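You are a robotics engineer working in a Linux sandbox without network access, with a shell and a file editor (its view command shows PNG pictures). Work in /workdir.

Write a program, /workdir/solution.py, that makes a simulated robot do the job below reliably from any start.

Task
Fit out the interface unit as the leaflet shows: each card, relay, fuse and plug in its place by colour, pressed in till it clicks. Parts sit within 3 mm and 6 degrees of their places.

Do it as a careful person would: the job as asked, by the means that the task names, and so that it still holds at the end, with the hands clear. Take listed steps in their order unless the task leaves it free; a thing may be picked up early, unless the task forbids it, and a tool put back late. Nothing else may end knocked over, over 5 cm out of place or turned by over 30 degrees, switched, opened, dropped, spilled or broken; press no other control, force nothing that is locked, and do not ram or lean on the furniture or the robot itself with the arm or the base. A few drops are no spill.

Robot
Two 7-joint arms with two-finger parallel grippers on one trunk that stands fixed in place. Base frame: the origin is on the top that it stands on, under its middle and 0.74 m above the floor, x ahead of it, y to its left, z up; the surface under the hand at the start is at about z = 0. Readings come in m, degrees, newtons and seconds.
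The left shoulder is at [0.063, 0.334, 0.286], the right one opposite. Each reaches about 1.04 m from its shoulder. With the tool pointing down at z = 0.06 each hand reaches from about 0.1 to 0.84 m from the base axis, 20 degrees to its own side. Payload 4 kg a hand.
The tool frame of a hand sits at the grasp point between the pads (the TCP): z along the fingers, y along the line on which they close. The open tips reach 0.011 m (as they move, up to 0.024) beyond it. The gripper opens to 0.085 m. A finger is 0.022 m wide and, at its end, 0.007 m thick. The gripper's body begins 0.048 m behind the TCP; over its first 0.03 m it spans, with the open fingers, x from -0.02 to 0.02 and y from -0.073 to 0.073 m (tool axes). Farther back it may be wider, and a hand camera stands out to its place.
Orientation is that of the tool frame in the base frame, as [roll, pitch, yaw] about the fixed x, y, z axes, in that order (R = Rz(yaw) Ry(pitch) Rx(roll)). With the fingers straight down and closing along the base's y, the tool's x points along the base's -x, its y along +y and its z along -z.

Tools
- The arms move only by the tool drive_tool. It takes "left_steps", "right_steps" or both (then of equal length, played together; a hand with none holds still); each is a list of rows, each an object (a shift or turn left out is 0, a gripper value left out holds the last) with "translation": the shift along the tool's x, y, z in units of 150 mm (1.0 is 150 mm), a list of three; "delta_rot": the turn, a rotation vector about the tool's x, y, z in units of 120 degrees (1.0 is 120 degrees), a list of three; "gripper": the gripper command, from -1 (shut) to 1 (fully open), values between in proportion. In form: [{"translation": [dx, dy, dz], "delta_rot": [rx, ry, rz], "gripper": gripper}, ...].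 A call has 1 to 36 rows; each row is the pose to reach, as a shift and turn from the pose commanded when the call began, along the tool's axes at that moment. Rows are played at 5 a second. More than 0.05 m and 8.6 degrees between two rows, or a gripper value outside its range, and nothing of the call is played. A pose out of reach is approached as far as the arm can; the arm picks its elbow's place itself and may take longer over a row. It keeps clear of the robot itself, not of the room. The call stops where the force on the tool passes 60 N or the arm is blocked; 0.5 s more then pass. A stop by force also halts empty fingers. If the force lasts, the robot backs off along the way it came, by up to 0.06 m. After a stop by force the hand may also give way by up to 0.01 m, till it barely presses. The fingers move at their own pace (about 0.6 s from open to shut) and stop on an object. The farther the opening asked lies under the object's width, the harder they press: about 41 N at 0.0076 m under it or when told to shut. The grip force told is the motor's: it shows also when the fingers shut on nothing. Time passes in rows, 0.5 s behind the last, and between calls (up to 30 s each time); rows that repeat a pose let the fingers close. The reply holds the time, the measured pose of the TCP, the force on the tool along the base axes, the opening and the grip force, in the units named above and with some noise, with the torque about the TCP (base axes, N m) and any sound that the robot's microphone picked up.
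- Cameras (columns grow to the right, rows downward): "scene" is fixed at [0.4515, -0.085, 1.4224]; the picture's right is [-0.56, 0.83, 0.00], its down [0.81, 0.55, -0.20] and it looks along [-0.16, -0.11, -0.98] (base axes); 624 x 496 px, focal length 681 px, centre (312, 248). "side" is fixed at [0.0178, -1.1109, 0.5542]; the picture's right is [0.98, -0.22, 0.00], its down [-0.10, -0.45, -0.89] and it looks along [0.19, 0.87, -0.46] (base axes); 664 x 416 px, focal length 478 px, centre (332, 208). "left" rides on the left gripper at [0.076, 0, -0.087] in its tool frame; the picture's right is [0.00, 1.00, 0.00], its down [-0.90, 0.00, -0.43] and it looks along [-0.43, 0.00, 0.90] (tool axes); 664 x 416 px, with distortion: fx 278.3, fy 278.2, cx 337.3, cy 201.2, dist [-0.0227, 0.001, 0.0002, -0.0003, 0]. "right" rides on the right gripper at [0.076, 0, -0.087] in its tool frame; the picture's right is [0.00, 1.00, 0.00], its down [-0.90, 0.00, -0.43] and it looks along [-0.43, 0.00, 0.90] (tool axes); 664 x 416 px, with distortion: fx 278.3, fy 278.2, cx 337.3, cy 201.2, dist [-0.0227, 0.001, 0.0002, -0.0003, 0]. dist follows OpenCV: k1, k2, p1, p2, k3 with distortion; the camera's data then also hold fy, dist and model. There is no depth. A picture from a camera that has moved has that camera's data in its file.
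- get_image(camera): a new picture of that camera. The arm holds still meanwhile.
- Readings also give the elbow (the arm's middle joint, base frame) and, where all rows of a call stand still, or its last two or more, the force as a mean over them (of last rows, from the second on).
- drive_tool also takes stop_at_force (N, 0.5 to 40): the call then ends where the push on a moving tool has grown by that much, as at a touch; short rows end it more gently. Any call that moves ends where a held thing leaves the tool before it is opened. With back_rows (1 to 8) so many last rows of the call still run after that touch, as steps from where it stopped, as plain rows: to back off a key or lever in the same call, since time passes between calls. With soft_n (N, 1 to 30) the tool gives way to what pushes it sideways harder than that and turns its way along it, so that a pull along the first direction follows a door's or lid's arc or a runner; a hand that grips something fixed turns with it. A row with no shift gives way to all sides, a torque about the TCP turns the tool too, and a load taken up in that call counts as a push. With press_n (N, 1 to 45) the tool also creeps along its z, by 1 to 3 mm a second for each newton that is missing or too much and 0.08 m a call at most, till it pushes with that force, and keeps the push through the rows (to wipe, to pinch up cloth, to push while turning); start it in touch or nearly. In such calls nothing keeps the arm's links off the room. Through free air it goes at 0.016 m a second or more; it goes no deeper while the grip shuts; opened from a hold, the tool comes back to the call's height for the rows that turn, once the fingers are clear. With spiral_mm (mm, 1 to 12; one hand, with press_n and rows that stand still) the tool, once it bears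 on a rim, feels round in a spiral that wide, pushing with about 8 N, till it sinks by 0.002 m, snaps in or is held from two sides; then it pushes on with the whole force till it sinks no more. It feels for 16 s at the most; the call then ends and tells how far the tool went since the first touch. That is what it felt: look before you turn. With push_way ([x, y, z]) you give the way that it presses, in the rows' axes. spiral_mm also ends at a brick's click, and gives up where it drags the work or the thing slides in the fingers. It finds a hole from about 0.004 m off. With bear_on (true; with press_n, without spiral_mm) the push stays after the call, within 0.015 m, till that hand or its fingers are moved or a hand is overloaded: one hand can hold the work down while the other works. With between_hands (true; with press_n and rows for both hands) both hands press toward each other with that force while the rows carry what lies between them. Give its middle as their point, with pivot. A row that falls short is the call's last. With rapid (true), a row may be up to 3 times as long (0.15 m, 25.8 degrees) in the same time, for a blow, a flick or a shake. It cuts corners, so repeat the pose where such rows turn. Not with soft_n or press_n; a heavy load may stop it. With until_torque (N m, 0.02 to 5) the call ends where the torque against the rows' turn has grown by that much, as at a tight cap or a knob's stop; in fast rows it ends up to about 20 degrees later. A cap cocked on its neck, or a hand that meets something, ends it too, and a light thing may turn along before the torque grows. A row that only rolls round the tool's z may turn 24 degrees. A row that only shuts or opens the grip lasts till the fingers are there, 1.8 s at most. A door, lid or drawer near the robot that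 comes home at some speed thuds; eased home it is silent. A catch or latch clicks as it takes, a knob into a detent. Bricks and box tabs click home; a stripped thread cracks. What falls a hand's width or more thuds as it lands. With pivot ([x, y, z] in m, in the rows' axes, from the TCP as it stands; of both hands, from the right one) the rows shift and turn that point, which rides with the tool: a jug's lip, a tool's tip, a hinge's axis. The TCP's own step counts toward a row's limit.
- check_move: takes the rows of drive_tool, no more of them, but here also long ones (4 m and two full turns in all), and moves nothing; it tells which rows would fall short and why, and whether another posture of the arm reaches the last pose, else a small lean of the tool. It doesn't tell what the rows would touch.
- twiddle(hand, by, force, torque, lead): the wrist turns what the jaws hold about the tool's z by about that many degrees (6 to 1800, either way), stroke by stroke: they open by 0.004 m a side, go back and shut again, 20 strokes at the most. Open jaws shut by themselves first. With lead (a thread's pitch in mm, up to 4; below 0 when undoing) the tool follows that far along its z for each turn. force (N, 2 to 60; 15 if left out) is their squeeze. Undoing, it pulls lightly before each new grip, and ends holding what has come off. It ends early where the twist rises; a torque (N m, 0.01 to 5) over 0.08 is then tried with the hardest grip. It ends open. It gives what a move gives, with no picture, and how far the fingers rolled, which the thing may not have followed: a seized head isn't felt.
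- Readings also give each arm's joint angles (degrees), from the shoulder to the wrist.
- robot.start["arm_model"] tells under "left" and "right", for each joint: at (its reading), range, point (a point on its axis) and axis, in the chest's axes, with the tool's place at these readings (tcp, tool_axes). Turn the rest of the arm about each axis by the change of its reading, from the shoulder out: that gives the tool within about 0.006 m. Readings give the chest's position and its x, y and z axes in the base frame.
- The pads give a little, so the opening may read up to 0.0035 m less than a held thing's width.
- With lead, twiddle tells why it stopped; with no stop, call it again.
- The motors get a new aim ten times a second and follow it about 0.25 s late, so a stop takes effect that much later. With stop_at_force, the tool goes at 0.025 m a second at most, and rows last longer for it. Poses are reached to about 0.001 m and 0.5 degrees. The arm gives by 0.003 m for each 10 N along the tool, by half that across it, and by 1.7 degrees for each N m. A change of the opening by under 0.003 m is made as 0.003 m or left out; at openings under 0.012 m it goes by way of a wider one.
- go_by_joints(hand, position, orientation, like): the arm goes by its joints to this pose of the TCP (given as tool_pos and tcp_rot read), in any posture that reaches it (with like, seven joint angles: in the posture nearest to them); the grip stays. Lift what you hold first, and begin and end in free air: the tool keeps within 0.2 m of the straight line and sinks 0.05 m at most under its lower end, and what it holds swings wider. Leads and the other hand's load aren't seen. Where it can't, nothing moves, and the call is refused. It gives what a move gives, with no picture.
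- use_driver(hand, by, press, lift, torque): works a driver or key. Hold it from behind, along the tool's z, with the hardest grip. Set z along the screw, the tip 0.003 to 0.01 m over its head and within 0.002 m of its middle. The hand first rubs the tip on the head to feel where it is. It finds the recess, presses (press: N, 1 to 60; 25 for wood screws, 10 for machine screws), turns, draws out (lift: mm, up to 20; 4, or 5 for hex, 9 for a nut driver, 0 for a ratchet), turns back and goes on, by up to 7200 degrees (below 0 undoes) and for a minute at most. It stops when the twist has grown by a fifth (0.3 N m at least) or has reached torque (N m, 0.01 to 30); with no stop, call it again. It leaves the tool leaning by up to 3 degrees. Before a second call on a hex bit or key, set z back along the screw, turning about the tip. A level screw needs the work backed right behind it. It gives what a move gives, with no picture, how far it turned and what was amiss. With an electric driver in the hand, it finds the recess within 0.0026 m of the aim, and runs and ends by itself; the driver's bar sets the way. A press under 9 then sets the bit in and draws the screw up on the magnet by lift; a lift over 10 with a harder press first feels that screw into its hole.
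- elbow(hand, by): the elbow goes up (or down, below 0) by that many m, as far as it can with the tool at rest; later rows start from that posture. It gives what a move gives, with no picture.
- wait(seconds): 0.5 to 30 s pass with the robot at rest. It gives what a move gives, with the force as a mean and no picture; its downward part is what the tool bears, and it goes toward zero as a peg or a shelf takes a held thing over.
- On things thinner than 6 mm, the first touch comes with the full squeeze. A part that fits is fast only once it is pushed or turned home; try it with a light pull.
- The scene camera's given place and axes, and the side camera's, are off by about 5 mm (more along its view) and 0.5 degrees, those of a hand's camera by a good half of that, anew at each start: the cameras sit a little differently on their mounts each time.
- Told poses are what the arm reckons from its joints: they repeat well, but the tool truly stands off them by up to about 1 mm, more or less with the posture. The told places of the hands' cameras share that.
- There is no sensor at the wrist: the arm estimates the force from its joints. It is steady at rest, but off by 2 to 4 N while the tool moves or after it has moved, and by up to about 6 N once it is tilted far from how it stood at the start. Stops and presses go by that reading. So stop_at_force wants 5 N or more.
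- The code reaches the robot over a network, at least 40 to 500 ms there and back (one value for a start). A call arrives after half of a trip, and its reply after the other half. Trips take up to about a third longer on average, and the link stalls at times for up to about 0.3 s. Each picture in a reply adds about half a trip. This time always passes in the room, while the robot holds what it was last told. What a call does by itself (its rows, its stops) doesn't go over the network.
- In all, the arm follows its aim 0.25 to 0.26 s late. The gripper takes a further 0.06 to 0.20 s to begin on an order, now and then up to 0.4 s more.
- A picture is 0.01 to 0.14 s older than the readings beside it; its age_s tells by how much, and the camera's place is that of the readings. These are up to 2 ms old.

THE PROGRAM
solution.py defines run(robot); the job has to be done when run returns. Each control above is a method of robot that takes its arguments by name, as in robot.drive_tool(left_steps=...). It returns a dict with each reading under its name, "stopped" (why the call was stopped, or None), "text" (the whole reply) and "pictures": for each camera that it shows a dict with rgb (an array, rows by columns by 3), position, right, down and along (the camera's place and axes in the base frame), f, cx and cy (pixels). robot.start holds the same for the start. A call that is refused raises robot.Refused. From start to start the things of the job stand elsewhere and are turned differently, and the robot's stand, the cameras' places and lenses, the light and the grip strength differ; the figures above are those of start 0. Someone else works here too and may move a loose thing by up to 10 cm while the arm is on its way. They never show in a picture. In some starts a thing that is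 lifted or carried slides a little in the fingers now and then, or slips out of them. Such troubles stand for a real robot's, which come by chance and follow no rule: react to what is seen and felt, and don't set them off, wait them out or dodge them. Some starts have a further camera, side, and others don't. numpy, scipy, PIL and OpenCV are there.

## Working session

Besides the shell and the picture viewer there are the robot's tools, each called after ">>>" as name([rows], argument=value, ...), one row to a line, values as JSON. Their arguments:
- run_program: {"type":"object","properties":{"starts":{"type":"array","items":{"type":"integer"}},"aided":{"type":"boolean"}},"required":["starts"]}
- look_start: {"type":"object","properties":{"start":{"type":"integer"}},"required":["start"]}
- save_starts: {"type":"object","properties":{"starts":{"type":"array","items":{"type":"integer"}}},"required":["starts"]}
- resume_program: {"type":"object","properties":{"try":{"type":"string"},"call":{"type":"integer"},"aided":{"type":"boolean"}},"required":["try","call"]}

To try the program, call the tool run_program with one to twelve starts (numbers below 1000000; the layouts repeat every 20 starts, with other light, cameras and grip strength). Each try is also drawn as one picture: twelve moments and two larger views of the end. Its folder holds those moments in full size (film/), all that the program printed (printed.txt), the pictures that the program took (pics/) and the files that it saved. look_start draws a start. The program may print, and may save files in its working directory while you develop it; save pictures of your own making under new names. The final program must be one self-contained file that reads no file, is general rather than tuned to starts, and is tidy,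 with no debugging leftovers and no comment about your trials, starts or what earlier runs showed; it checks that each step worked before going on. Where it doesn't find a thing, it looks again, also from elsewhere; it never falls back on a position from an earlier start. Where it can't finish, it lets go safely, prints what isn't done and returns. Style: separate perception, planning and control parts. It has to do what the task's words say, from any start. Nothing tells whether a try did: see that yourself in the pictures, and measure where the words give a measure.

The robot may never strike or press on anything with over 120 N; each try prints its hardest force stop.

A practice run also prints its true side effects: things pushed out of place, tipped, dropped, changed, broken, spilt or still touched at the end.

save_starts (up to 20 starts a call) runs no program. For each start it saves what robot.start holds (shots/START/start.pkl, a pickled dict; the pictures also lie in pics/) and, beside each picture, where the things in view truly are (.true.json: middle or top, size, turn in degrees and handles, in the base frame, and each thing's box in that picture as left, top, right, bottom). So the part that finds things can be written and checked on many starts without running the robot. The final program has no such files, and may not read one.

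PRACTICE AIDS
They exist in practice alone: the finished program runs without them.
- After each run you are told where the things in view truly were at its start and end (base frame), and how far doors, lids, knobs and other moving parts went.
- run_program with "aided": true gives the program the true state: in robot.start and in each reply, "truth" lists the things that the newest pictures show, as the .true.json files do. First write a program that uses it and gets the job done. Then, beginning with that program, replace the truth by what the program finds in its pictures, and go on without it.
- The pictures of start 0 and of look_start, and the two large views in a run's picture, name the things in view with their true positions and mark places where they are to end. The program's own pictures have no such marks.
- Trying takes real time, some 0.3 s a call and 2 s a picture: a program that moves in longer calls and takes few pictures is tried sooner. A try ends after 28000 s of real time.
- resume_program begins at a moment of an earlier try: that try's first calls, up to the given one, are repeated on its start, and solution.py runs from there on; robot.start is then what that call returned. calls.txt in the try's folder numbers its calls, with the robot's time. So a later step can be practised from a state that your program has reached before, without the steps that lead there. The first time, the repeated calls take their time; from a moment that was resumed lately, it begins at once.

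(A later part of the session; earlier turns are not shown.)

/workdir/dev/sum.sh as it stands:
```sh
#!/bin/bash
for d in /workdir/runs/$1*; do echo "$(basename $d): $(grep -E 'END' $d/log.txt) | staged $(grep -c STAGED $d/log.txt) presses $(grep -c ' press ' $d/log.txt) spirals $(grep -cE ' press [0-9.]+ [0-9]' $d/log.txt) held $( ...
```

>>> run_program(starts=[200,201,202,203,204,205,206,207,208,209])

```text
start 200: the program ran to its end; ended at 632 s after 299 calls; force stops 0; side effects: none; picture: runs/035_start200/film.png
truly, at the start (base frame, m): red plug-in card middle [0.176, -0.005, 0.067], turned -100.0 degrees; white plug-in card middle [0.163, -0.084, 0.067], turned -100.0 degrees; yellow plug-in card middle [0.19, 0.074, 0.067], turned -100.0 degrees; green plug-in card middle [0.169, -0.044, 0.067], turned -100.0 degrees; blue plug-in card middle [0.183, 0.034, 0.067], turned -100.0 degrees; orange relay middle [0.363, -0.489, 0.03], turned -86.0 degrees; purple relay middle [0.357, -0.397, 0.03], turned -86.0 degrees; purple relay middle [0.36, -0.443, 0.03], turned -86.0 degrees; orange relay middle [0.391, -0.653, 0.011], turned 77.0 degrees; pink fuse middle [0.146, -0.535, 0.005], turned 64.0 degrees; teal fuse middle [0.296, -0.448, 0.022], turned -86.0 degrees; green terminal plug middle [0.203, -0.379, 0.008], turned 142.0 degrees; green terminal plug middle [0.202, -0.488, 0.008], turned 117.0 degrees; leaflet middle [0.595, -0.299, 0.133], turned -87.0 degrees; relay holder middle [0.33, -0.468, 0.008], turned -86.0 degrees
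truly, at the end (base frame, m): red plug-in card middle [0.32, -0.039, 0.077], turned -90.0 degrees; white plug-in card middle [0.32, -0.064, 0.077], turned -90.0 degrees; yellow plug-in card middle [0.32, -0.09, 0.077], turned -90.0 degrees; green plug-in card middle [0.32, -0.115, 0.077], turned -90.0 degrees; blue plug-in card middle [0.32, -0.141, 0.077], turned -90.0 degrees; orange relay middle [0.354, -0.202, 0.047], turned -90.0 degrees; purple relay middle [0.354, -0.282, 0.047], turned -90.0 degrees; purple relay middle [0.354, -0.242, 0.047], turned -90.0 degrees; orange relay middle [0.354, -0.322, 0.047], turned -90.0 degrees; pink fuse middle [0.28, -0.202, 0.033], turned -90.0 degrees; teal fuse middle [0.28, -0.242, 0.033], turned -90.0 degrees; green terminal plug middle [0.28, -0.322, 0.033], turned -89.0 degrees; green terminal plug middle [0.28, -0.282, 0.033], turned -90.0 degrees
Done: every part has clicked in and shows in its place.

start 201: the program ran to its end; ended at 671 s after 303 calls; force stops 0; side effects: none; picture: runs/035_start201/film.png
truly, at the start (base frame, m): red plug-in card middle [0.227, 0.312, 0.067], turned -115.0 degrees; white plug-in card middle [0.193, 0.24, 0.067], turned -115.0 degrees; yellow plug-in card middle [0.261, 0.385, 0.067], turned -115.0 degrees; green plug-in card middle [0.21, 0.276, 0.067], turned -115.0 degrees; blue plug-in card middle [0.244, 0.349, 0.067], turned -115.0 degrees; orange relay middle [0.423, -0.345, 0.011], turned -78.0 degrees; purple relay middle [0.332, -0.221, 0.03], turned -90.0 degrees; purple relay middle [0.332, -0.267, 0.03], turned -90.0 degrees; orange relay middle [0.461, -0.444, 0.011], turned -103.0 degrees; pink fuse middle [0.189, -0.397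, 0.005], turned 5.0 degrees; teal fuse middle [0.268, -0.267, 0.022], turned -90.0 degrees; green terminal plug middle [0.268, -0.221, 0.022], turned -90.0 degrees; green terminal plug middle [0.184, -0.266, 0.008], turned -141.0 degrees; leaflet middle [0.554, -0.055, 0.133], turned -106.0 degrees; relay holder middle [0.3, -0.29, 0.008], turned -90.0 degrees; card holder middle [0.228, 0.314, 0.02], turned -115.0 degrees
truly, at the end (base frame, m): red plug-in card middle [0.32, 0.161, 0.077], turned -90.0 degrees; white plug-in card middle [0.32, 0.135, 0.077], turned -90.0 degrees; yellow plug-in card middle [0.32, 0.11, 0.077], turned -90.0 degrees; green plug-in card middle [0.32, 0.085, 0.077], turned -90.0 degrees; blue plug-in card middle [0.32, 0.059, 0.077], turned -90.0 degrees; orange relay middle [0.354, -0.003, 0.047], turned -91.0 degrees; purple relay middle [0.354, -0.042, 0.047], turned -89.0 degrees; purple relay middle [0.354, -0.082, 0.047], turned -90.0 degrees; orange relay middle [0.354, -0.122, 0.047], turned -90.0 degrees; pink fuse middle [0.28, -0.002, 0.033], turned -90.0 degrees; teal fuse middle [0.28, -0.042, 0.033], turned -90.0 degrees; green terminal plug middle [0.28, -0.082, 0.033], turned -90.0 degrees; green terminal plug middle [0.28, -0.122, 0.033], turned -90.0 degrees
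Done: every part has clicked in and shows in its place.

start 202: the program ran to its end; ended at 805 s after 320 calls; force stops 0; side effects: none; picture: runs/035_start202/film.png
truly, at the start (base frame, m): red plug-in card middle [0.258, 0.354, 0.067], turned -96.0 degrees; white plug-in card middle [0.25, 0.275, 0.067], turned -96.0 degrees; yellow plug-in card middle [0.267, 0.434, 0.067], turned -96.0 degrees; green plug-in card middle [0.254, 0.314, 0.067], turned -96.0 degrees; blue plug-in card middle [0.262, 0.394, 0.067], turned -96.0 degrees; orange relay middle [0.332, -0.299, 0.03], turned -90.0 degrees; purple relay middle [0.332, -0.207, 0.03], turned -90.0 degrees; purple relay middle [0.332, -0.253, 0.03], turned -90.0 degrees; orange relay middle [0.428, -0.26, 0.011], turned 60.0 degrees; pink fuse middle [0.205, -0.428, 0.005], turned 40.0 degrees; teal fuse middle [0.203, -0.238, 0.005], turned 1.0 degrees; green terminal plug middle [0.268, -0.207, 0.022], turned -90.0 degrees; green terminal plug middle [0.14, -0.247, 0.008], turned 10.0 degrees; leaflet middle [0.569, -0.119, 0.133], turned -90.0 degrees; relay holder middle [0.3, -0.276, 0.008], turned -90.0 degrees; card holder middle [0.258, 0.356, 0.02], turned -96.0 degrees
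truly, at the end (base frame, m): red plug-in card middle [0.32, 0.161, 0.077], turned -90.0 degrees; white plug-in card middle [0.32, 0.136, 0.077], turned -90.0 degrees; yellow plug-in card middle [0.32, 0.11, 0.077], turned -90.0 degrees; green plug-in card middle [0.32, 0.085, 0.077], turned -90.0 degrees; blue plug-in card middle [0.32, 0.059, 0.077], turned -90.0 degrees; orange relay middle [0.354, -0.002, 0.047], turned -90.0 degrees; purple relay middle [0.354, -0.042, 0.047], turned -90.0 degrees; purple relay middle [0.354, -0.082, 0.047], turned -90.0 degrees; orange relay middle [0.354, -0.124, 0.048], turned -90.0 degrees; pink fuse middle [0.28, -0.003, 0.033], turned -90.0 degrees; teal fuse middle [0.28, -0.042, 0.033], turned -90.0 degrees; green terminal plug middle [0.28, -0.082, 0.033], turned -90.0 degrees; green terminal plug middle [0.28, -0.122, 0.033], turned 89.0 degrees
Done: every part has clicked in and shows in its place.

start 203: the program ran to its end; ended at 1241 s after 536 calls; force stops 0; side effects: none; picture: runs/035_start203/film.png
truly, at the start (base frame, m): red plug-in card middle [0.355, 0.546, 0.067], turned -86.0 degrees; white plug-in card middle [0.361, 0.466, 0.067], turned -86.0 degrees; yellow plug-in card middle [0.35, 0.626, 0.067], turned -86.0 degrees; green plug-in card middle [0.358, 0.506, 0.067], turned -86.0 degrees; blue plug-in card middle [0.352, 0.586, 0.067], turned -86.0 degrees; orange relay middle [0.332, -0.113, 0.03], turned -90.0 degrees; purple relay middle [0.399, -0.02, 0.011], turned -149.0 degrees; purple relay middle [0.332, -0.067, 0.03], turned -90.0 degrees; orange relay middle [0.337, -0.203, 0.011], turned 158.0 degrees; pink fuse middle [0.131, -0.204, 0.005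], turned -148.0 degrees; teal fuse middle [0.131, -0.017, 0.005], turned -50.0 degrees; green terminal plug middle [0.181, 0.101, 0.008], turned -177.0 degrees; green terminal plug middle [0.101, -0.095, 0.008], turned 137.0 degrees; card holder middle [0.355, 0.548, 0.02], turned -86.0 degrees; leaflet middle [0.581, -0.003, 0.133], turned -91.0 degrees; relay holder middle [0.3, -0.09, 0.008], turned -90.0 degrees
truly, at the end (base frame, m): red plug-in card middle [0.32, 0.361, 0.077], turned -90.0 degrees; white plug-in card middle [0.32, 0.335, 0.077], turned -90.0 degrees; yellow plug-in card middle [0.32, 0.31, 0.077], turned -90.0 degrees; green plug-in card middle [0.32, 0.285, 0.077], turned -90.0 degrees; blue plug-in card middle [0.32, 0.259, 0.077], turned -90.0 degrees; orange relay middle [0.354, 0.198, 0.047], turned -90.0 degrees; purple relay middle [0.354, 0.118, 0.047], turned -90.0 degrees; purple relay middle [0.354, 0.158, 0.047], turned -90.0 degrees; orange relay middle [0.354, 0.078, 0.047], turned -90.0 degrees; pink fuse middle [0.28, 0.198, 0.033], turned -90.0 degrees; teal fuse middle [0.28, 0.158, 0.033], turned -90.0 degrees; green terminal plug middle [0.28, 0.078, 0.033], turned -90.0 degrees; green terminal plug middle [0.28, 0.118, 0.033], turned -89.0 degrees
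Setback: the white card has slipped out of the fingers.
Setback: the purple relay does not click into its socket.
Setback: the fingers did not close properly on the purple relay.
Done: every part has clicked in and shows in its place.

start 204: the program ran to its end; ended at 993 s after 448 calls; force stops 0; side effects: none; picture: runs/035_start204/film.png
truly, at the start (base frame, m): red plug-in card middle [0.214, 0.557, 0.067], turned -59.0 degrees; white plug-in card middle [0.255, 0.488, 0.067], turned -59.0 degrees; yellow plug-in card middle [0.173, 0.625, 0.067], turned -59.0 degrees; green plug-in card middle [0.235, 0.523, 0.067], turned -59.0 degrees; blue plug-in card middle [0.193, 0.591, 0.067], turned -59.0 degrees; orange relay middle [0.401, -0.091, 0.011], turned 72.0 degrees; purple relay middle [0.42, 0.002, 0.011], turned 76.0 degrees; purple relay middle [0.332, -0.067, 0.03], turned -90.0 degrees; orange relay middle [0.24, -0.288, 0.011], turned 100.0 degrees; pink fuse middle [0.218, -0.157, 0.005], turned 147.0 degrees; teal fuse middle [0.268, -0.067, 0.022], turned -90.0 degrees; green terminal plug middle [0.121, 0.088, 0.008], turned 70.0 degrees; green terminal plug middle [0.268, -0.113, 0.022], turned -90.0 degrees; leaflet middle [0.573, 0.059, 0.133], turned -93.0 degrees; relay holder middle [0.3, -0.09, 0.008], turned -90.0 degrees; card holder middle [0.213, 0.558, 0.02], turned -59.0 degrees
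truly, at the end (base frame, m): red plug-in card middle [0.32, 0.361, 0.077], turned -90.0 degrees; white plug-in card middle [0.32, 0.335, 0.077], turned -90.0 degrees; yellow plug-in card middle [0.32, 0.31, 0.077], turned -90.0 degrees; green plug-in card middle [0.32, 0.284, 0.077], turned -90.0 degrees; blue plug-in card middle [0.32, 0.259, 0.077], turned -90.0 degrees; orange relay middle [0.354, 0.078, 0.047], turned -89.0 degrees; purple relay middle [0.354, 0.118, 0.047], turned -90.0 degrees; purple relay middle [0.354, 0.158, 0.047], turned -90.0 degrees; orange relay middle [0.354, 0.198, 0.047], turned -90.0 degrees; pink fuse middle [0.28, 0.198, 0.033], turned -90.0 degrees; teal fuse middle [0.28, 0.158, 0.033], turned -89.0 degrees; green terminal plug middle [0.28, 0.078, 0.033], turned 91.0 degrees; green terminal plug middle [0.28, 0.118, 0.033], turned -90.0 degrees
Setback: the fingers did not close properly on the orange relay.
Setback: the pink fuse has slipped out of the fingers.
Setback: the green plug has slipped out of the fingers.
Done: every part has clicked in and shows in its place.

start 205: the program ran to its end; ended at 744 s after 314 calls; force stops 0; side effects: none; picture: runs/035_start205/film.png
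truly, at the start (base frame, m): red plug-in card middle [0.431, 0.428, 0.067], turned -87.0 degrees; white plug-in card middle [0.435, 0.349, 0.067], turned -87.0 degrees; yellow plug-in card middle [0.426, 0.508, 0.067], turned -87.0 degrees; green plug-in card middle [0.433, 0.388, 0.067], turned -87.0 degrees; blue plug-in card middle [0.428, 0.468, 0.067], turned -87.0 degrees; orange relay middle [0.407, -0.206, 0.011], turned -165.0 degrees; purple relay middle [0.237, -0.102, 0.03], turned -76.0 degrees; purple relay middle [0.395, -0.114, 0.011], turned -97.0 degrees; orange relay middle [0.368, -0.318, 0.011], turned -75.0 degrees; pink fuse middle [0.208, -0.252, 0.022], turned -76.0 degrees; teal fuse middle [0.186, -0.162, 0.022], turned -76.0 degrees; green terminal plug middle [0.175, -0.118, 0.022], turned -76.0 degrees; green terminal plug middle [0.197, -0.207, 0.022], turned -76.0 degrees; leaflet middle [0.574, -0.095, 0.133], turned -89.0 degrees; card holder middle [0.431, 0.43, 0.02], turned -87.0 degrees; relay holder middle [0.223, -0.177, 0.008], turned -76.0 degrees
truly, at the end (base frame, m): red plug-in card middle [0.32, 0.261, 0.077], turned -90.0 degrees; white plug-in card middle [0.32, 0.235, 0.077], turned -90.0 degrees; yellow plug-in card middle [0.32, 0.21, 0.077], turned -90.0 degrees; green plug-in card middle [0.32, 0.185, 0.077], turned -90.0 degrees; blue plug-in card middle [0.32, 0.159, 0.077], turned -90.0 degrees; orange relay middle [0.354, 0.098, 0.047], turned -90.0 degrees; purple relay middle [0.354, 0.058, 0.047], turned -90.0 degrees; purple relay middle [0.354, 0.018, 0.047], turned -90.0 degrees; orange relay middle [0.354, -0.022, 0.047], turned -90.0 degrees; pink fuse middle [0.28, 0.098, 0.033], turned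 -90.0 degrees; teal fuse middle [0.28, 0.058, 0.033], turned -89.0 degrees; green terminal plug middle [0.28, -0.022, 0.033], turned -90.0 degrees; green terminal plug middle [0.28, 0.018, 0.033], turned -89.0 degrees
Setback: the green plug has slipped out of the fingers.
Done: every part has clicked in and shows in its place.

start 206: the program ran to its end; ended at 1062 s after 421 calls; force stops 0; side effects: none; picture: runs/035_start206/film.png
truly, at the start (base frame, m): red plug-in card middle [0.334, 0.45, 0.067], turned -109.0 degrees; white plug-in card middle [0.307, 0.374, 0.067], turned -109.0 degrees; yellow plug-in card middle [0.36, 0.525, 0.067], turned -109.0 degrees; green plug-in card middle [0.32, 0.412, 0.067], turned -109.0 degrees; blue plug-in card middle [0.347, 0.488, 0.067], turned -109.0 degrees; orange relay middle [0.447, -0.215, 0.011], turned -42.0 degrees; purple relay middle [0.144, -0.084, 0.03], turned -58.0 degrees; purple relay middle [0.33, -0.073, 0.011], turned -58.0 degrees; orange relay middle [0.339, -0.273, 0.011], turned -24.0 degrees; pink fuse middle [0.163, -0.235, 0.022], turned -58.0 degrees; teal fuse middle [0.114, -0.157, 0.022], turned -58.0 degrees; green terminal plug middle [0.09, -0.118, 0.022], turned -58.0 degrees; green terminal plug middle [0.138, -0.196, 0.022], turned -58.0 degrees; leaflet middle [0.543, 0.079, 0.133], turned -95.0 degrees; card holder middle [0.334, 0.451, 0.02], turned -109.0 degrees; relay holder middle [0.153, -0.159, 0.008], turned -58.0 degrees
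truly, at the end (base frame, m): red plug-in card middle [0.27, 0.311, 0.077], turned -90.0 degrees; white plug-in card middle [0.27, 0.285, 0.077], turned -90.0 degrees; yellow plug-in card middle [0.27, 0.26, 0.077], turned -90.0 degrees; green plug-in card middle [0.27, 0.234, 0.077], turned -90.0 degrees; blue plug-in card middle [0.27, 0.209, 0.077], turned -90.0 degrees; orange relay middle [0.304, 0.028, 0.047], turned -90.0 degrees; purple relay middle [0.304, 0.108, 0.047], turned -91.0 degrees; purple relay middle [0.304, 0.067, 0.047], turned -89.0 degrees; orange relay middle [0.304, 0.148, 0.047], turned -91.0 degrees; pink fuse middle [0.23, 0.148, 0.033], turned -90.0 degrees; teal fuse middle [0.23, 0.108, 0.033], turned -90.0 degrees; green terminal plug middle [0.23, 0.068, 0.033], turned -90.0 degrees; green terminal plug middle [0.23, 0.028, 0.033], turned 90.0 degrees
Setback: the green card has slipped out of the fingers.
Setback: the green plug has slipped out of the fingers.
Done: every part has clicked in and shows in its place.

start 207: the program ran to its end; ended at 1170 s after 448 calls; force stops 0; side effects: none; picture: runs/035_start207/film.png
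truly, at the start (base frame, m): red plug-in card middle [0.204, 0.124, 0.067], turned -115.0 degrees; white plug-in card middle [0.17, 0.051, 0.067], turned -115.0 degrees; yellow plug-in card middle [0.238, 0.196, 0.067], turned -115.0 degrees; green plug-in card middle [0.187, 0.088, 0.067], turned -115.0 degrees; blue plug-in card middle [0.221, 0.16, 0.067], turned -115.0 degrees; orange relay middle [0.285, -0.496, 0.03], turned -120.0 degrees; purple relay middle [0.416, -0.4, 0.011], turned -85.0 degrees; purple relay middle [0.308, -0.456, 0.03], turned -120.0 degrees; orange relay middle [0.438, -0.568, 0.011], turned 42.0 degrees; pink fuse middle [0.201, -0.624, 0.005], turned -67.0 degrees; teal fuse middle [0.252, -0.425, 0.022], turned -120.0 degrees; green terminal plug middle [0.275, -0.385, 0.022], turned -120.0 degrees; green terminal plug middle [0.23, -0.465, 0.022], turned -120.0 degrees; leaflet middle [0.592, -0.322, 0.133], turned -93.0 degrees; relay holder middle [0.269, -0.461, 0.008], turned -120.0 degrees
truly, at the end (base frame, m): red plug-in card middle [0.32, -0.039, 0.077], turned -90.0 degrees; white plug-in card middle [0.32, -0.065, 0.077], turned -90.0 degrees; yellow plug-in card middle [0.32, -0.09, 0.077], turned -90.0 degrees; green plug-in card middle [0.32, -0.115, 0.077], turned -90.0 degrees; blue plug-in card middle [0.32, -0.141, 0.077], turned -90.0 degrees; orange relay middle [0.354, -0.202, 0.047], turned -89.0 degrees; purple relay middle [0.354, -0.282, 0.047], turned -90.0 degrees; purple relay middle [0.354, -0.241, 0.047], turned -90.0 degrees; orange relay middle [0.354, -0.322, 0.047], turned -90.0 degrees; pink fuse middle [0.28, -0.203, 0.033], turned -90.0 degrees; teal fuse middle [0.28, -0.242, 0.033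], turned -90.0 degrees; green terminal plug middle [0.28, -0.282, 0.033], turned -90.0 degrees; green terminal plug middle [0.28, -0.322, 0.033], turned -90.0 degrees
Setback: the red card has slipped out of the fingers.
Done: every part has clicked in and shows in its place.

start 208: the program ran to its end; ended at 721 s after 313 calls; force stops 0; side effects: none; picture: runs/035_start208/film.png
truly, at the start (base frame, m): red plug-in card middle [0.206, 0.153, 0.067], turned -117.0 degrees; white plug-in card middle [0.169, 0.082, 0.067], turned -117.0 degrees; yellow plug-in card middle [0.243, 0.224, 0.067], turned -117.0 degrees; green plug-in card middle [0.187, 0.117, 0.067], turned -117.0 degrees; blue plug-in card middle [0.224, 0.188, 0.067], turned -117.0 degrees; orange relay middle [0.357, -0.508, 0.03], turned -90.0 degrees; purple relay middle [0.357, -0.416, 0.03], turned -90.0 degrees; purple relay middle [0.357, -0.462, 0.03], turned -90.0 degrees; orange relay middle [0.336, -0.648, 0.011], turned -70.0 degrees; pink fuse middle [0.217, -0.551, 0.005], turned -45.0 degrees; teal fuse middle [0.122, -0.381, 0.005], turned 95.0 degrees; green terminal plug middle [0.217, -0.426, 0.008], turned -134.0 degrees; green terminal plug middle [0.293, -0.508, 0.022], turned -90.0 degrees; leaflet middle [0.536, -0.432, 0.133], turned -82.0 degrees; relay holder middle [0.325, -0.485, 0.008], turned -90.0 degrees
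truly, at the end (base frame, m): red plug-in card middle [0.32, -0.039, 0.077], turned -90.0 degrees; white plug-in card middle [0.32, -0.064, 0.077], turned -90.0 degrees; yellow plug-in card middle [0.32, -0.09, 0.077], turned -90.0 degrees; green plug-in card middle [0.32, -0.115, 0.077], turned -90.0 degrees; blue plug-in card middle [0.32, -0.141, 0.077], turned -90.0 degrees; orange relay middle [0.354, -0.202, 0.047], turned -90.0 degrees; purple relay middle [0.354, -0.282, 0.048], turned -90.0 degrees; purple relay middle [0.354, -0.242, 0.047], turned -90.0 degrees; orange relay middle [0.354, -0.322, 0.047], turned -90.0 degrees; pink fuse middle [0.28, -0.202, 0.033], turned -90.0 degrees; teal fuse middle [0.28, -0.242, 0.033], turned -90.0 degrees; green terminal plug middle [0.28, -0.322, 0.033], turned -90.0 degrees; green terminal plug middle [0.28, -0.282, 0.033], turned -90.0 degrees
Done: every part has clicked in and shows in its place.

start 209: the program ran to its end; ended at 822 s after 318 calls; force stops 0; side effects: none; picture: runs/035_start209/film.png
truly, at the start (base frame, m): red plug-in card middle [0.34, 0.414, 0.067], turned -67.0 degrees; white plug-in card middle [0.371, 0.341, 0.067], turned -67.0 degrees; yellow plug-in card middle [0.308, 0.488, 0.067], turned -67.0 degrees; green plug-in card middle [0.355, 0.377, 0.067], turned -67.0 degrees; blue plug-in card middle [0.324, 0.451, 0.067], turned -67.0 degrees; orange relay middle [0.434, -0.267, 0.011], turned 126.0 degrees; purple relay middle [0.332, -0.121, 0.03], turned -90.0 degrees; purple relay middle [0.406, -0.194, 0.011], turned -107.0 degrees; orange relay middle [0.378, -0.337, 0.011], turned -33.0 degrees; pink fuse middle [0.27, -0.325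, 0.005], turned 143.0 degrees; teal fuse middle [0.268, -0.167, 0.022], turned -90.0 degrees; green terminal plug middle [0.111, -0.012, 0.008], turned -13.0 degrees; green terminal plug middle [0.268, -0.213, 0.022], turned -90.0 degrees; leaflet middle [0.58, -0.039, 0.133], turned -92.0 degrees; relay holder middle [0.3, -0.19, 0.008], turned -90.0 degrees; card holder middle [0.339, 0.416, 0.02], turned -67.0 degrees
truly, at the end (base frame, m): red plug-in card middle [0.32, 0.261, 0.077], turned -90.0 degrees; white plug-in card middle [0.32, 0.236, 0.077], turned -90.0 degrees; yellow plug-in card middle [0.32, 0.21, 0.077], turned -90.0 degrees; green plug-in card middle [0.32, 0.184, 0.077], turned -90.0 degrees; blue plug-in card middle [0.32, 0.159, 0.077], turned -90.0 degrees; orange relay middle [0.354, 0.098, 0.047], turned -90.0 degrees; purple relay middle [0.354, 0.058, 0.047], turned -91.0 degrees; purple relay middle [0.354, 0.018, 0.047], turned -90.0 degrees; orange relay middle [0.354, -0.022, 0.047], turned -90.0 degrees; pink fuse middle [0.28, 0.098, 0.033], turned -90.0 degrees; teal fuse middle [0.28, 0.058, 0.033], turned -90.0 degrees; green terminal plug middle [0.28, -0.022, 0.033], turned -90.0 degrees; green terminal plug middle [0.28, 0.018, 0.033], turned -90.0 degrees
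Done: every part has clicked in and shows in its place.
```

```bash
cd /workdir && bash dev/sum.sh 035 && cat dev/src/00_head.py dev/src/10_models.py
```

```text
035_start200:  631.6 #298 END cpu 72 rss 217 | staged 0 presses 18 spirals 1 held 14
035_start201:  671.1 #303 END cpu 84 rss 219 | staged 1 presses 20 spirals 1 held 14
035_start202:  804.5 #320 END cpu 79 rss 224 | staged 2 presses 20 spirals 2 held 15
035_start203: 1240.9 #536 END cpu 183 rss 280 | staged 2 presses 29 spirals 1 held 18
 261.8 #100 >>> Setback: the white card has slipped out of the fingers.
 629.1 #270 >>> Setback: the purple relay does not click into its socket.
 809.7 #342 >>> Setback: the fingers did not close properly on the purple relay.
035_start204:  993.1 #448 END cpu 153 rss 254 | staged 3 presses 17 spirals 0 held 15
 478.8 #224 >>> Setback: the fingers did not close properly on the orange relay.
 654.9 #298 >>> Setback: the pink fuse has slipped out of the fingers.
 836.4 #385 >>> Setback: the green plug has slipped out of the fingers.
035_start205:  743.7 #314 END cpu 93 rss 216 | staged 0 presses 17 spirals 1 held 15
 629.4 #271 >>> Setback: the green plug has slipped out of the fingers.
035_start206: 1062.3 #421 END cpu 176 rss 256 | staged 1 presses 24 spirals 5 held 18
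 292.1 #125 >>> Setback: the green card has slipped out of the fingers.
 907.0 #359 >>> Setback: the green plug has slipped out of the fingers.
035_start207: 1170.4 #447 END cpu 334 rss 328 | staged 2 presses 21 spirals 2 held 16
 207.3 #73 >>> Setback: the red card has slipped out of the fingers.
 334.9 #112   NO ROUTE left [ 43.   61.5   0.2  36.2   5.5 107.3 -10.5] [ 151.1   10.5    0.1  124.9    3.4   60.3 -121.2]
 511.1 #167   NO ROUTE left [ 0.8 -4.1 -1.5 44.5 32.  46.1 80.6] [ 96.7  13.9 -78.6 131.7  22.3  57.7  48.9]
 511.1 #167   NO ROUTE left [ 0.8 -4.1 -1.5 44.5 32.  46.1 80.6] [128.1  19.4 -46.3 122.7  19.3  65.   80.4]
 511.1 #167   NO ROUTE right [ -0.7  -4.6  -0.8  43.8  -4.2  46.1 -50. ] [ 95.9  61.  -51.1  45.4  48.5  97.6  -8.3]
 511.1 #167   NO ROUTE left [ 0.8 -4.1 -1.5 44.5 32.  46.1 80.6] [145.7  27.1 -32.7 115.1  19.3  72.  105.8]
 511.1 #167   NO ROUTE left [ 0.8 -4.1 -1.5 44.5 32.  46.1 80.6] [ 92.8  14.5 -73.2 129.6  19.1  57.6   1.6]
 511.1 #167   NO ROUTE left [ 0.8 -4.1 -1.5 44.5 32.  46.1 80.6] [145.2  40.9 -48.4 109.5  29.3  83.3 115.3]
035_start208:  720.4 #313 END cpu 85 rss 236 | staged 1 presses 19 spirals 1 held 14
035_start209:  821.7 #317 END cpu 90 rss 236 | staged 1 presses 18 spirals 3 held 16
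"""Fit out the interface unit as its leaflet shows.

The program surveys the bench with the hand cameras, calibrates them on the unit, reads the leaflet and then fits
the cards, relays, fuses and plugs in the leaflet's order. Each part is found by fitting a box model to pictures,
taken with a grip that is clear both where it lies and where it goes, and pressed in until it clicks.

Lengths are in millimetres and angles in degrees; a pose is a 4 x 4 matrix in the base frame.
"""
import heapq
import itertools
from collections import Counter
from dataclasses import dataclass, field, replace
from functools import cached_property, lru_cache, partial

import cv2
import numpy as np
from scipy.optimize import least_squares, linear_sum_assignment
from scipy.spatial.transform import Rotation

# ======================================================================================================================
# Geometry
# ======================================================================================================================

UP = np.array([0.0, 0.0, 1.0])


def pose_of(rotation=np.eye(3), position=(0, 0, 0)):
    rotation, position = np.asarray(rotation, float), np.asarray(position, float)
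    pose = np.zeros(np.broadcast_shapes(rotation.shape[:-2], position.shape[:-1]) + (4, 4))
    pose[..., :3, :3], pose[..., :3, 3], pose[..., 3, 3] = rotation, position, 1
    return pose


def shift(x=0.0, y=0.0, z=0.0):
    return pose_of(position=(x, y, z))


def turn(axis, degrees):
    angles = np.asarray(degrees, float)
    matrices = Rotation.from_euler(axis, angles.reshape(-1, 1), degrees=True).as_matrix()
    return pose_of(matrices.reshape(angles.shape + (3, 3)))


def flat_pose(x, y, yaw):
    return shift(x, y) @ turn("z", yaw)


def heading(pose):
    return np.degrees(np.arctan2(pose[1, 0], pose[0, 0]))


def swivelled(pose, angles):
    """The pose turned about the vertical through its origin, once for each angle."""
    return shift(*pose[:3, 3]) @ turn("z", angles) @ pose_of(pose[:3, :3])


def twist(vector):
    """The pose of a small motion, given as a shift and a rotation vector."""
    return pose_of(Rotation.from_rotvec(vector[..., 3:], degrees=True).as_matrix(), vector[..., :3])


def twist_of(pose):
    return np.r_[pose[:3, 3], Rotation.from_matrix(pose[:3, :3]).as_rotvec(degrees=True)]


def inverse(pose):
    back = np.swapaxes(pose[..., :3, :3], -1, -2)
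    return pose_of(back, -(back @ pose[..., :3, 3:])[..., 0])


def apply(pose, points):
    return np.asarray(points, float) @ pose[:3, :3].T + pose[:3, 3]


def raised(pose, height):
    return shift(z=height) @ pose


def unit(vectors):
    return vectors / (np.linalg.norm(vectors, axis=-1, keepdims=True) + 1e-12)


def angles_to(ways, way):
    return np.degrees(np.arccos(np.clip(ways @ unit(way), -1, 1)))


def difference(a, b):
    """Distance and angle between two poses."""
    step = twist_of(inverse(a) @ b)
    return np.linalg.norm(step[:3]), np.linalg.norm(step[3:])


def ramp(values, low, high):
    return np.clip((values - low) / (high - low), 0, 1)


class Solids:
    """A set of boxes, each with a pose, half sizes and a radius by which it is rounded out."""

    def __init__(self, poses=(), half=(), radius=0.0):
        self.poses = np.asarray(poses, float).reshape(-1, 4, 4)
        self.half = np.asarray(half, float).reshape(-1, 3)
        self.radius = np.broadcast_to(np.asarray(radius, float), len(self.half))

    def __add__(self, other):
        return Solids(np.r_[self.poses, other.poses], np.r_[self.half, other.half], np.r_[self.radius, other.radius])

    def __len__(self):
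        return len(self.half)

    def __getitem__(self, index):
        return Solids(self.poses[index], self.half[index], self.radius[index])

    def at(self, pose):
        """The boxes moved by a pose, or a copy of them for each of a column of poses."""
        copies = pose.size // 16
        return Solids(pose @ self.poses, np.tile(self.half, (copies, 1)), np.tile(self.radius, copies))

    def grown(self, margin):
        return Solids(self.poses, self.half, self.radius + margin)

    def near(self, point, distance):
        local = ((point - self.poses[:, :3, 3])[:, None] @ self.poses[:, :3, :3])[:, 0]
        return self[np.linalg.norm(local - np.clip(local, -self.half, self.half), axis=1) < distance + self.radius]

    def corners(self):
        signs = np.array(list(itertools.product((-1, 1), repeat=3)))
        local = signs * (self.half + self.radius[:, None])[:, None]
        return local @ np.swapaxes(self.poses[:, :3, :3], 1, 2) + self.poses[:, None, :3, 3]

    def surface(self):
        """Points spread over all faces, with their normals, the area each stands for and the box it belongs to."""
        face = np.array(list(itertools.product(np.linspace(-0.8, 0.8, 5), np.linspace(-0.8, 0.8, 5), (-1, 1))))
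        local = np.concatenate([np.roll(face, turns, axis=1) for turns in range(3)])
        outward, axes = np.trunc(local), np.swapaxes(self.poses[:, :3, :3], 1, 2)
        points = (local * self.half[:, None]) @ axes + self.poses[:, None, :3, 3]
        areas = np.where(outward == 0, 0.4 * self.half[:, None], 1).prod(-1)
        return points.reshape(-1, 3), (outward @ axes).reshape(-1, 3), areas.ravel(), np.arange(areas.size) // len(local)

    def entries(self, eyes, ways):
        """For each box and each ray, how many of its ways the ray goes from its eye till it enters the box, or inf."""
        rotations, half = self.poses[:, :3, :3], (self.half + self.radius[:, None] - 0.15)[:, None]
        starts = ((eyes - self.poses[:, None, :3, 3]) @ rotations).astype(np.float32)
        rates = 1 / ((ways @ rotations).astype(np.float32) + np.float32(1e-12))
        spans, middles = half.astype(np.float32) * np.abs(rates), -starts * rates
        enter, leave = np.maximum.reduce((middles - spans).T), np.minimum.reduce((middles + spans).T)
        return np.where((enter < leave) & (leave > 0), enter, np.inf).T

    def depths(self, eye, points):
        """For each point, how far the first box is that the eye sees in its direction; 1 is as far as the point."""
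        parts = np.array_split(points - eye, len(points) // 4000 + 1)
        return np.concatenate([self.entries(eye, ways).min(0, initial=np.inf) for ways in parts])

    def hide(self, eye, points):
        return self.depths(eye, points) < 1

    def gaps(self, poses, body, cap=40.0):
        """Least distance to a body for each row of poses (rows x boxes of the body), capped, by separating axes."""
        if len(poses) > 400:
            return np.concatenate([self.gaps(rows, body, cap) for rows in np.array_split(poses, len(poses) // 400 + 1)])
        result = np.full(len(poses), float(cap))
        if not len(self) or not len(poses):
            return result
        centres = poses[..., :3, 3].reshape(-1, 3)
        local = (centres[None] - self.poses[:, None, :3, 3]) @ self.poses[:, :3, :3]
        outside = local - np.clip(local, -self.half[:, None], self.half[:, None])
        size = np.tile(np.linalg.norm(body.half, axis=1) + body.radius, len(poses))
        own, other = np.nonzero(np.linalg.norm(outside, axis=-1) - size - self.radius[:, None] < cap)
        row, box = np.divmod(other, len(body))
        axes = np.swapaxes(poses[row, box, :3, :3], 1, 2) @ self.poses[own, :3, :3]
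        crossed = np.cross(np.eye(3)[None, :, None], axes[:, None]).reshape(-1, 9, 3)
        tests = unit(np.concatenate([np.broadcast_to(np.eye(3), axes.shape), axes, crossed,
                                     outside[own, other][:, None]], axis=1))
        apart = (np.abs(tests @ local[own, other][..., None]) - np.abs(tests) @ self.half[own][..., None]
                 - np.abs(tests @ np.swapaxes(axes, 1, 2)) @ body.half[box][..., None])[..., 0]
        apart[np.linalg.norm(tests, axis=-1) < 0.5] = -np.inf
        np.minimum.at(result, row, apart.max(1) - self.radius[own] - body.radius[box])
        return result


def box(xs, ys, zs, radius=0.0):
    """A box from its extents; a single number stands for a size that is centred on zero."""
    limits = np.array([(-e / 2, e / 2) if np.isscalar(e) else sorted(e) for e in (xs, ys, zs)], float)
    return Solids(shift(*limits.mean(1)), np.diff(limits, axis=1)[:, 0] / 2, radius)


def joined(solids):
    return sum(solids, Solids())


def box_edges(solids):
    pairs = [(a, a | bit) for a in range(8) for bit in (1, 2, 4) if not a & bit]
    return solids.corners()[:, pairs].reshape(-1, 2, 3)


def outline(points):
    points = np.asarray(points, float)
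    return np.stack([points, np.roll(points, -1, axis=0)], axis=1)


def rectangle(x, y, z, width, length):
    return outline([(x + a * width / 2, y + b * length / 2, z) for a, b in ((-1, -1), (1, -1), (1, 1), (-1, 1))])


def ring(x, y, z, radius, sides=6):
    angles = np.arange(sides) * 2 * np.pi / sides
    reach = radius / np.cos(np.pi / sides)
    return outline(np.c_[x + reach * np.cos(angles), y + reach * np.sin(angles), np.full(sides, z)])


# ======================================================================================================================
# Models of the hardware. Seen from the front of a thing, x runs to the right, y to the back and z up.
# ======================================================================================================================

HALF_TURNS = turn("z", [0, 180])


class Shape:
    """What a thing looks like: its boxes with the finish of each, and the lines along which pictures show edges."""

    def __init__(self, boxes, edges):
        self.solids = joined(solid for solid, _ in boxes)
        self.finishes = [finish for _, finish in boxes]
        self.edges = np.concatenate(edges)


class Kind(Shape):
    """A kind of part. Its origin is under the middle of its foot, and "paint" stands for the colour of each part.

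    holds: for each axis along which the fingers may close, the box that the pads can take
    spare_axis: one of these axes that is used only to pick the part up where it has fallen
    foot: how deep it goes into its socket
    entry: how far above its seat it first meets the unit, if that is not at the socket
    lift: how far it is raised before it is carried off
    lie: how far it is tipped when it lies on a wide side
    """

    def __init__(self, name, boxes, marks, holds, foot, entry=None, lift=70.0, lie=90.0, symmetric=True,
                 spare_axis=None):
        super().__init__(boxes, [box_edges(solid) for solid, _ in boxes] + marks)
        self.name, self.holds, self.foot, self.entry, self.lift = name, holds, foot, entry or foot, lift
        self.spare_axis = spare_axis
        self.turns = HALF_TURNS if symmetric else HALF_TURNS[:1]
        self.height = self.solids.corners()[..., 2].max()
        self.middle = np.array([0, 0, self.height / 2])
        bright = self.solids[[finish in ("paint", "green") for finish in self.finishes]].surface()
        self.heart = np.average(bright[0], 0, bright[2])   # the middle of its coloured surface
        self.lyings = [self.resting(turn("y", lie) @ flip) for flip in HALF_TURNS]
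        standings = [self.resting(turn("x", angle)) for angle in (0, 90, 180) if symmetric]
        self.perches = [rest @ flip for rest in standings for flip in HALF_TURNS]   # on a narrow side
        self.rests = self.lyings[:1] + standings if symmetric else self.lyings       # all that look different

    def cue(self, colour):
        """The colours by which a part of this kind stands out."""
        return tuple(sorted({colour, *self.finishes} & set(PAINTS)))

    def alike(self, a, b):
        """Whether two poses show the part turned about the same way."""
        return any(np.sum((a @ flip)[:3, :3] * b[:3, :3]) > 1 + 2 * np.cos(np.radians(25)) for flip in self.turns)

    def distinct(self, poses, count):
        """The first of the poses that are all turned differently."""
        chosen = []
        for pose in poses:
            if len(chosen) < count and not any(self.alike(pose, other) for other in chosen):
                chosen.append(pose)
        return chosen

    def resting(self, rotation):
        """The pose in which the part, turned so, rests on the bench with its middle over the origin."""
        pose = rotation @ shift(*-self.middle)
        return raised(pose, -self.solids.at(pose).corners()[..., 2].min())


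RELAY = Kind("relay", [(box(12, 18, (0, 8)), "dark"), (box(21, 28, (8, 12)), "dark"), (box(21, 28, (12, 44)), "paint")],
             [rectangle(0, 0, 44, 9, 14)], foot=8,
             holds={0: box(21, 28, (8, 44)), 1: box(21, 28, (8, 44)), 2: box(12, 18, (0, 44))})
FUSE = Kind("fuse", [(box(4, 24, (0, 10)), "grey"), (box(9, 29, (10, 29)), "paint"), (box(11, 30, (29, 32)), "paint")],
            [], foot=10, lie=87, holds={0: box(11, 30, (10, 32)), 1: box(9, 30, (10, 32)), 2: box(4, 24, (0, 32))})
PLUG = Kind("plug", [(box(8, 24, (0, 9)), "paint"), (box(15, 27, (9, 28)), "paint")],
            [ring(0, 5 * i, 28.5, 1.9, 4) for i in range(-2, 3)], foot=9,
            holds={0: box(15, 27, (9, 28)), 1: box(15, 27, (9, 28)), 2: box(8, 24, (0, 28))})
CARD = Kind("card", [(box(6, (-22, 34), (0, 8)), "grey"), (box(10, (-27, 39), (8, 18)), "grey"),
                     (box(1.6, 100, (11, 98)), "green"), (box(24, 120, (98, 100.5)), "paint"),
                     (box(18, (-48, -18), (100.5, 101.1)), "dark"), (box(14, 30, (100.5, 120.5)), "paint")],
            [ring(0, y, 101, 2.6) for y in (-55, 55)] + [rectangle(0, 6, 18, 1.8, 66)],
            foot=8, entry=83, lift=140, lie=85.5, symmetric=False,
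            holds=dict.fromkeys((0, 1), box(14, 30, (100.5, 120.5))), spare_axis=0)
CARD_SEAM = np.array([(0.9, y, 18.2) for y in range(-23, 36, 2)])   # where its connector meets its green board
CARD_LEAN = shift(z=100) @ turn("y", 2) @ shift(z=-100)             # in a slot it leans to its heavier side

# The sockets of the unit in the order of the leaflet: the kind each takes and the pose of a part that sits home in it.
CAGE_X, CAGE_TOP, CAGE_PITCH = -92.0, 110.0, 25.4
ROW_X, RELAY_Y, FUSE_Y = (20, 60, 100, 140), 34.0, -40.0
SOCKETS = ([(CARD, shift(CAGE_X + CAGE_PITCH * i, 0, 16)) for i in range(-2, 3)]
           + [(RELAY, shift(x, RELAY_Y, 24)) for x in ROW_X]
           + [(FUSE, shift(x, FUSE_Y, 16)) for x in ROW_X[:2]]
           + [(PLUG, shift(x, FUSE_Y, 17)) for x in ROW_X[2:]])
COLOURS = {CARD: ("red", "white", "yellow", "green", "blue"), RELAY: ("orange", "orange", "purple", "purple"),
           FUSE: ("pink", "teal"), PLUG: ("green", "green")}


def make_unit():
    boxes = [(box(324, 148, (0, 10)), "grey"), (box((CAGE_X - 66, CAGE_X + 66), 120, (10, 24)), "dark")]
    edges = [rectangle(0, 0, 10, 324, 148)]
    for i, x in enumerate(ROW_X):
        boxes += [(box((x - 14, x + 14), (RELAY_Y - 32, RELAY_Y + 32), (16, 32)), "dark"),
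                  (box((x - 10, x + 10), (FUSE_Y - 19, FUSE_Y + 19), (10, 26)), "dark" if i < 2 else None)]
        edges += [rectangle(x, RELAY_Y, 32, 27.9, 63.8), rectangle(x, RELAY_Y, 32, 12.7, 18.7),
                  rectangle(x, FUSE_Y, 26, 19.8, 37.7), rectangle(x, FUSE_Y, 26, 4.5 if i < 2 else 8.5, 24.5)]
        edges += [ring(x + dx, RELAY_Y + dy, 33, 2.8) for dx in (-8, 0, 8) for dy in (-25, 25)]
    for side in (-1, 1):
        rail = box((CAGE_X - 66, CAGE_X + 66), (54.5 * side, 64 * side), (98, CAGE_TOP))
        boxes += [(box((CAGE_X + 66 * side, CAGE_X + 68.5 * side), 132, (10, CAGE_TOP)), None), (rail, "grey")]
        boxes += [(box(8.8, (47 * side, 54 * side), (24, 108)).at(shift(seat[0, 3])), "dark") for _, seat in SOCKETS[:5]]
        edges.append(box_edges(rail))
    return Shape(boxes, edges + [rectangle(seat[0, 3], 6, 24, 6.6, 56.6) for _, seat in SOCKETS[:5]])


UNIT = make_unit()
BACKPLANE = box((CAGE_X - 66, CAGE_X + 66), 120, (10, 24))
UNIT_BULK = (box(324, 148, (0, 10)) + box(22, 190, (0, 8)) + box((CAGE_X - 69, CAGE_X + 69), 132, (0, CAGE_TOP))
             + box((0, 160), 36, (0, 18)).at(shift(0, RELAY_Y))
             + joined(box(28, 64, (0, 33)).at(shift(x, RELAY_Y)) + box(20, 38, (0, 26)).at(shift(x, FUSE_Y)) for x in ROW_X))

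# The holder for the small parts, with the pose of a part that stands in each pocket.
HOLDER_TOP = 16.0
POCKETS = [(kind, shift(x, y, HOLDER_TOP - kind.foot))
           for y, kinds in ((32, [RELAY] * 4), (-32, [PLUG, FUSE] * 2)) for x, kind in zip((-69, -23, 23, 69), kinds)]
HOLDER = Shape([(box(190, 120, (0, HOLDER_TOP)), "paint")],
               [box_edges(box(190, 120, (0, HOLDER_TOP)))]
               + [rectangle(*seat[:2, 3], HOLDER_TOP, *(2 * kind.solids.half[0, :2] + 2)) for kind, seat in POCKETS])

# The rack for the cards, with the pose of a card in each slot.
SLOTS = [shift(40 * i, 0, 6) for i in range(-2, 3)]
RACK_BULK = box(200, 120, (0, 40))


def rack_with_cards(slots):
    boxes = [(CARD.solids[i].at(slot), finish) for slot in slots for i, finish in ((2, None), (3, "paint"))]
    return Shape([(RACK_BULK, None if len(slots) > 3 else "rose")] + boxes,
                 [box_edges(RACK_BULK)] + [box_edges(CARD.solids[3].at(slot)) for slot in slots])


# The leaflet on its stand, with the origin under the middle of its lower edge. On the sheet, y runs up the page.
SHEET = turn("x", 60.5)
PLAN = SHEET @ shift(151.5, 68)   # the drawing of the finished unit from above
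PLAN_SCALE = 0.279
LEAFLET = Shape([(box(xs, ys, (-1, 0)).at(SHEET), finish) for xs, ys, finish in (
                    ((0, 210), (0, 36), "grey"), ((106, 197), (47, 89), "ink"), ((10, 50), (58, 95), "ink"),
                    ((55, 210), (96, 125), "grey"), ((-210, 0), (0, 130), "grey"))]
                + [(box(420, (-30, -6), (-1, 0)), "bench")]
                + [(box((215 * side, 240 * side), (-30, 40), (-1, 0)), "bench") for side in (-1, 1)],
                [apply(SHEET, rectangle(0, 148.5, 0.2, 420, 297)),
                 apply(PLAN, rectangle(0, 0, 0.2, 324 * PLAN_SCALE, 148 * PLAN_SCALE))]
                + [apply(SHEET, [[(x, 10, 0.2), (x, 287, 0.2)]]) for x in range(-200, 201, 100)])
LEAFLET_BULK = box(424, (-3, 302), (-60, 2)).at(SHEET) + box(424, (60, 196), (0, 100)) + box(424, (130, 196), (0, 250))

# The bench as seen from the unit, which is bolted to its middle: its top, the wall at its left and the rail at its back.
BENCH_TOP = box(4000, 4000, (-100, 0))
BENCH_AREA = ((-590, 590), (-400, 370))
BENCH_BORDERS = box((-1200, -610), 3000, (0, 1500)) + box(3000, (380, 800), (0, 300))

# Room that is kept free while the things on the bench have not been located.
ROOM_FOR_SMALL_PARTS = box(4000, 4000, (0, 55))
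ROOM_FOR_ANYTHING = box(4000, 4000, (0, 135)) + box(4000, (0, 310), (-300, 0)).at(shift(0, 60) @ SHEET)

# The robot's own fixed parts: the two shoulder columns and the mast between them, behind which no arm may reach.
ROBOT_BULK = (joined(box(0, (y, y), (0, 290), 52).at(shift(60)) for y in (-330, 330))
              + joined(box(70, 70, (0, 50), 2).at(turn("z", yaw)) + box(96, 40, (0, 50), 2).at(turn("z", 2 * yaw))
                       for yaw in (0, 45))
              + box((-115, 78), 56, (50, 112)) + box((-600, 0), 0, (0, 1100), 24).at(shift(z=100) @ turn("y", -13.5)))

CAMERA_MOUNT = pose_of(np.array([[0, 1, 0], [-0.903, 0, -0.4297], [-0.4297, 0, 0.903]]).T, (76.4, 0, -87))
PAD_WIDTH, PAD_LENGTH, FULL_OPENING = 22.0, 38.0, 85.0


def finger_tip(opening):
    """How far the finger tips reach beyond the TCP; they swing on links as they open."""
    return 24 - 57 + np.sqrt(57 ** 2 - (opening / 2 - 6) ** 2)


def fingers(opening, closed_to=None):
    """Pads and finger backs, swept from one opening to a narrower one."""
    inner = opening if closed_to is None else closed_to
    near, far = finger_tip(opening) - PAD_LENGTH, finger_tip(inner)
    return joined(box(PAD_WIDTH, (side * inner / 2, side * (opening / 2 + 7)), (near, far))
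                  + box(16, (side * (inner / 2 + 7), side * (opening / 2 + 14)), (near, far - 6)) for side in (-1, 1))


def finger_links(opening):
    """The palm, and the bars between the hinges of both fingers."""

    def bar(start, end, width):
        (y, z), (dy, dz) = np.add(start, end) / 2, np.subtract(end, start)
        return box(width - 6, 6, np.hypot(dy, dz) + 6, 3.5).at(shift(0, y, z) @ turn("x", np.degrees(np.arctan2(-dy, dz))))

    half, level = opening / 2, finger_tip(opening) - 47
    inner, outer, wide = (half + 6, level), (half + 22, level), 56 + half / 3
    knuckle = wide, level - np.sqrt(56 ** 2 - (wide - outer[0]) ** 2)
    bars = bar(inner, outer, 28) + bar(outer, knuckle, 26) + bar(inner, (13, -83), 39) + bar(knuckle, (31, -88), 22)
    return joined(bars.at(flip) for flip in HALF_TURNS) + box(40, 78, (-105, -48))


HAND_BODY = (box(50, 50, (-186, -117), 14) + box((-59, -35), 38, (-126, -84)) + box((35, 86), 96, (-180, -130))
             + box(28, 28, (-28, 0)).at(CAMERA_MOUNT) + box(0, 0, (-310, -200), 46))


def hand_bulk(opening, closed_to=None):
    """Everything from the wrist on, with more room kept around the parts that are farther from the finger tips."""
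    return fingers(opening, closed_to) + finger_links(opening).grown(1.5) + HAND_BODY.grown(4)
```

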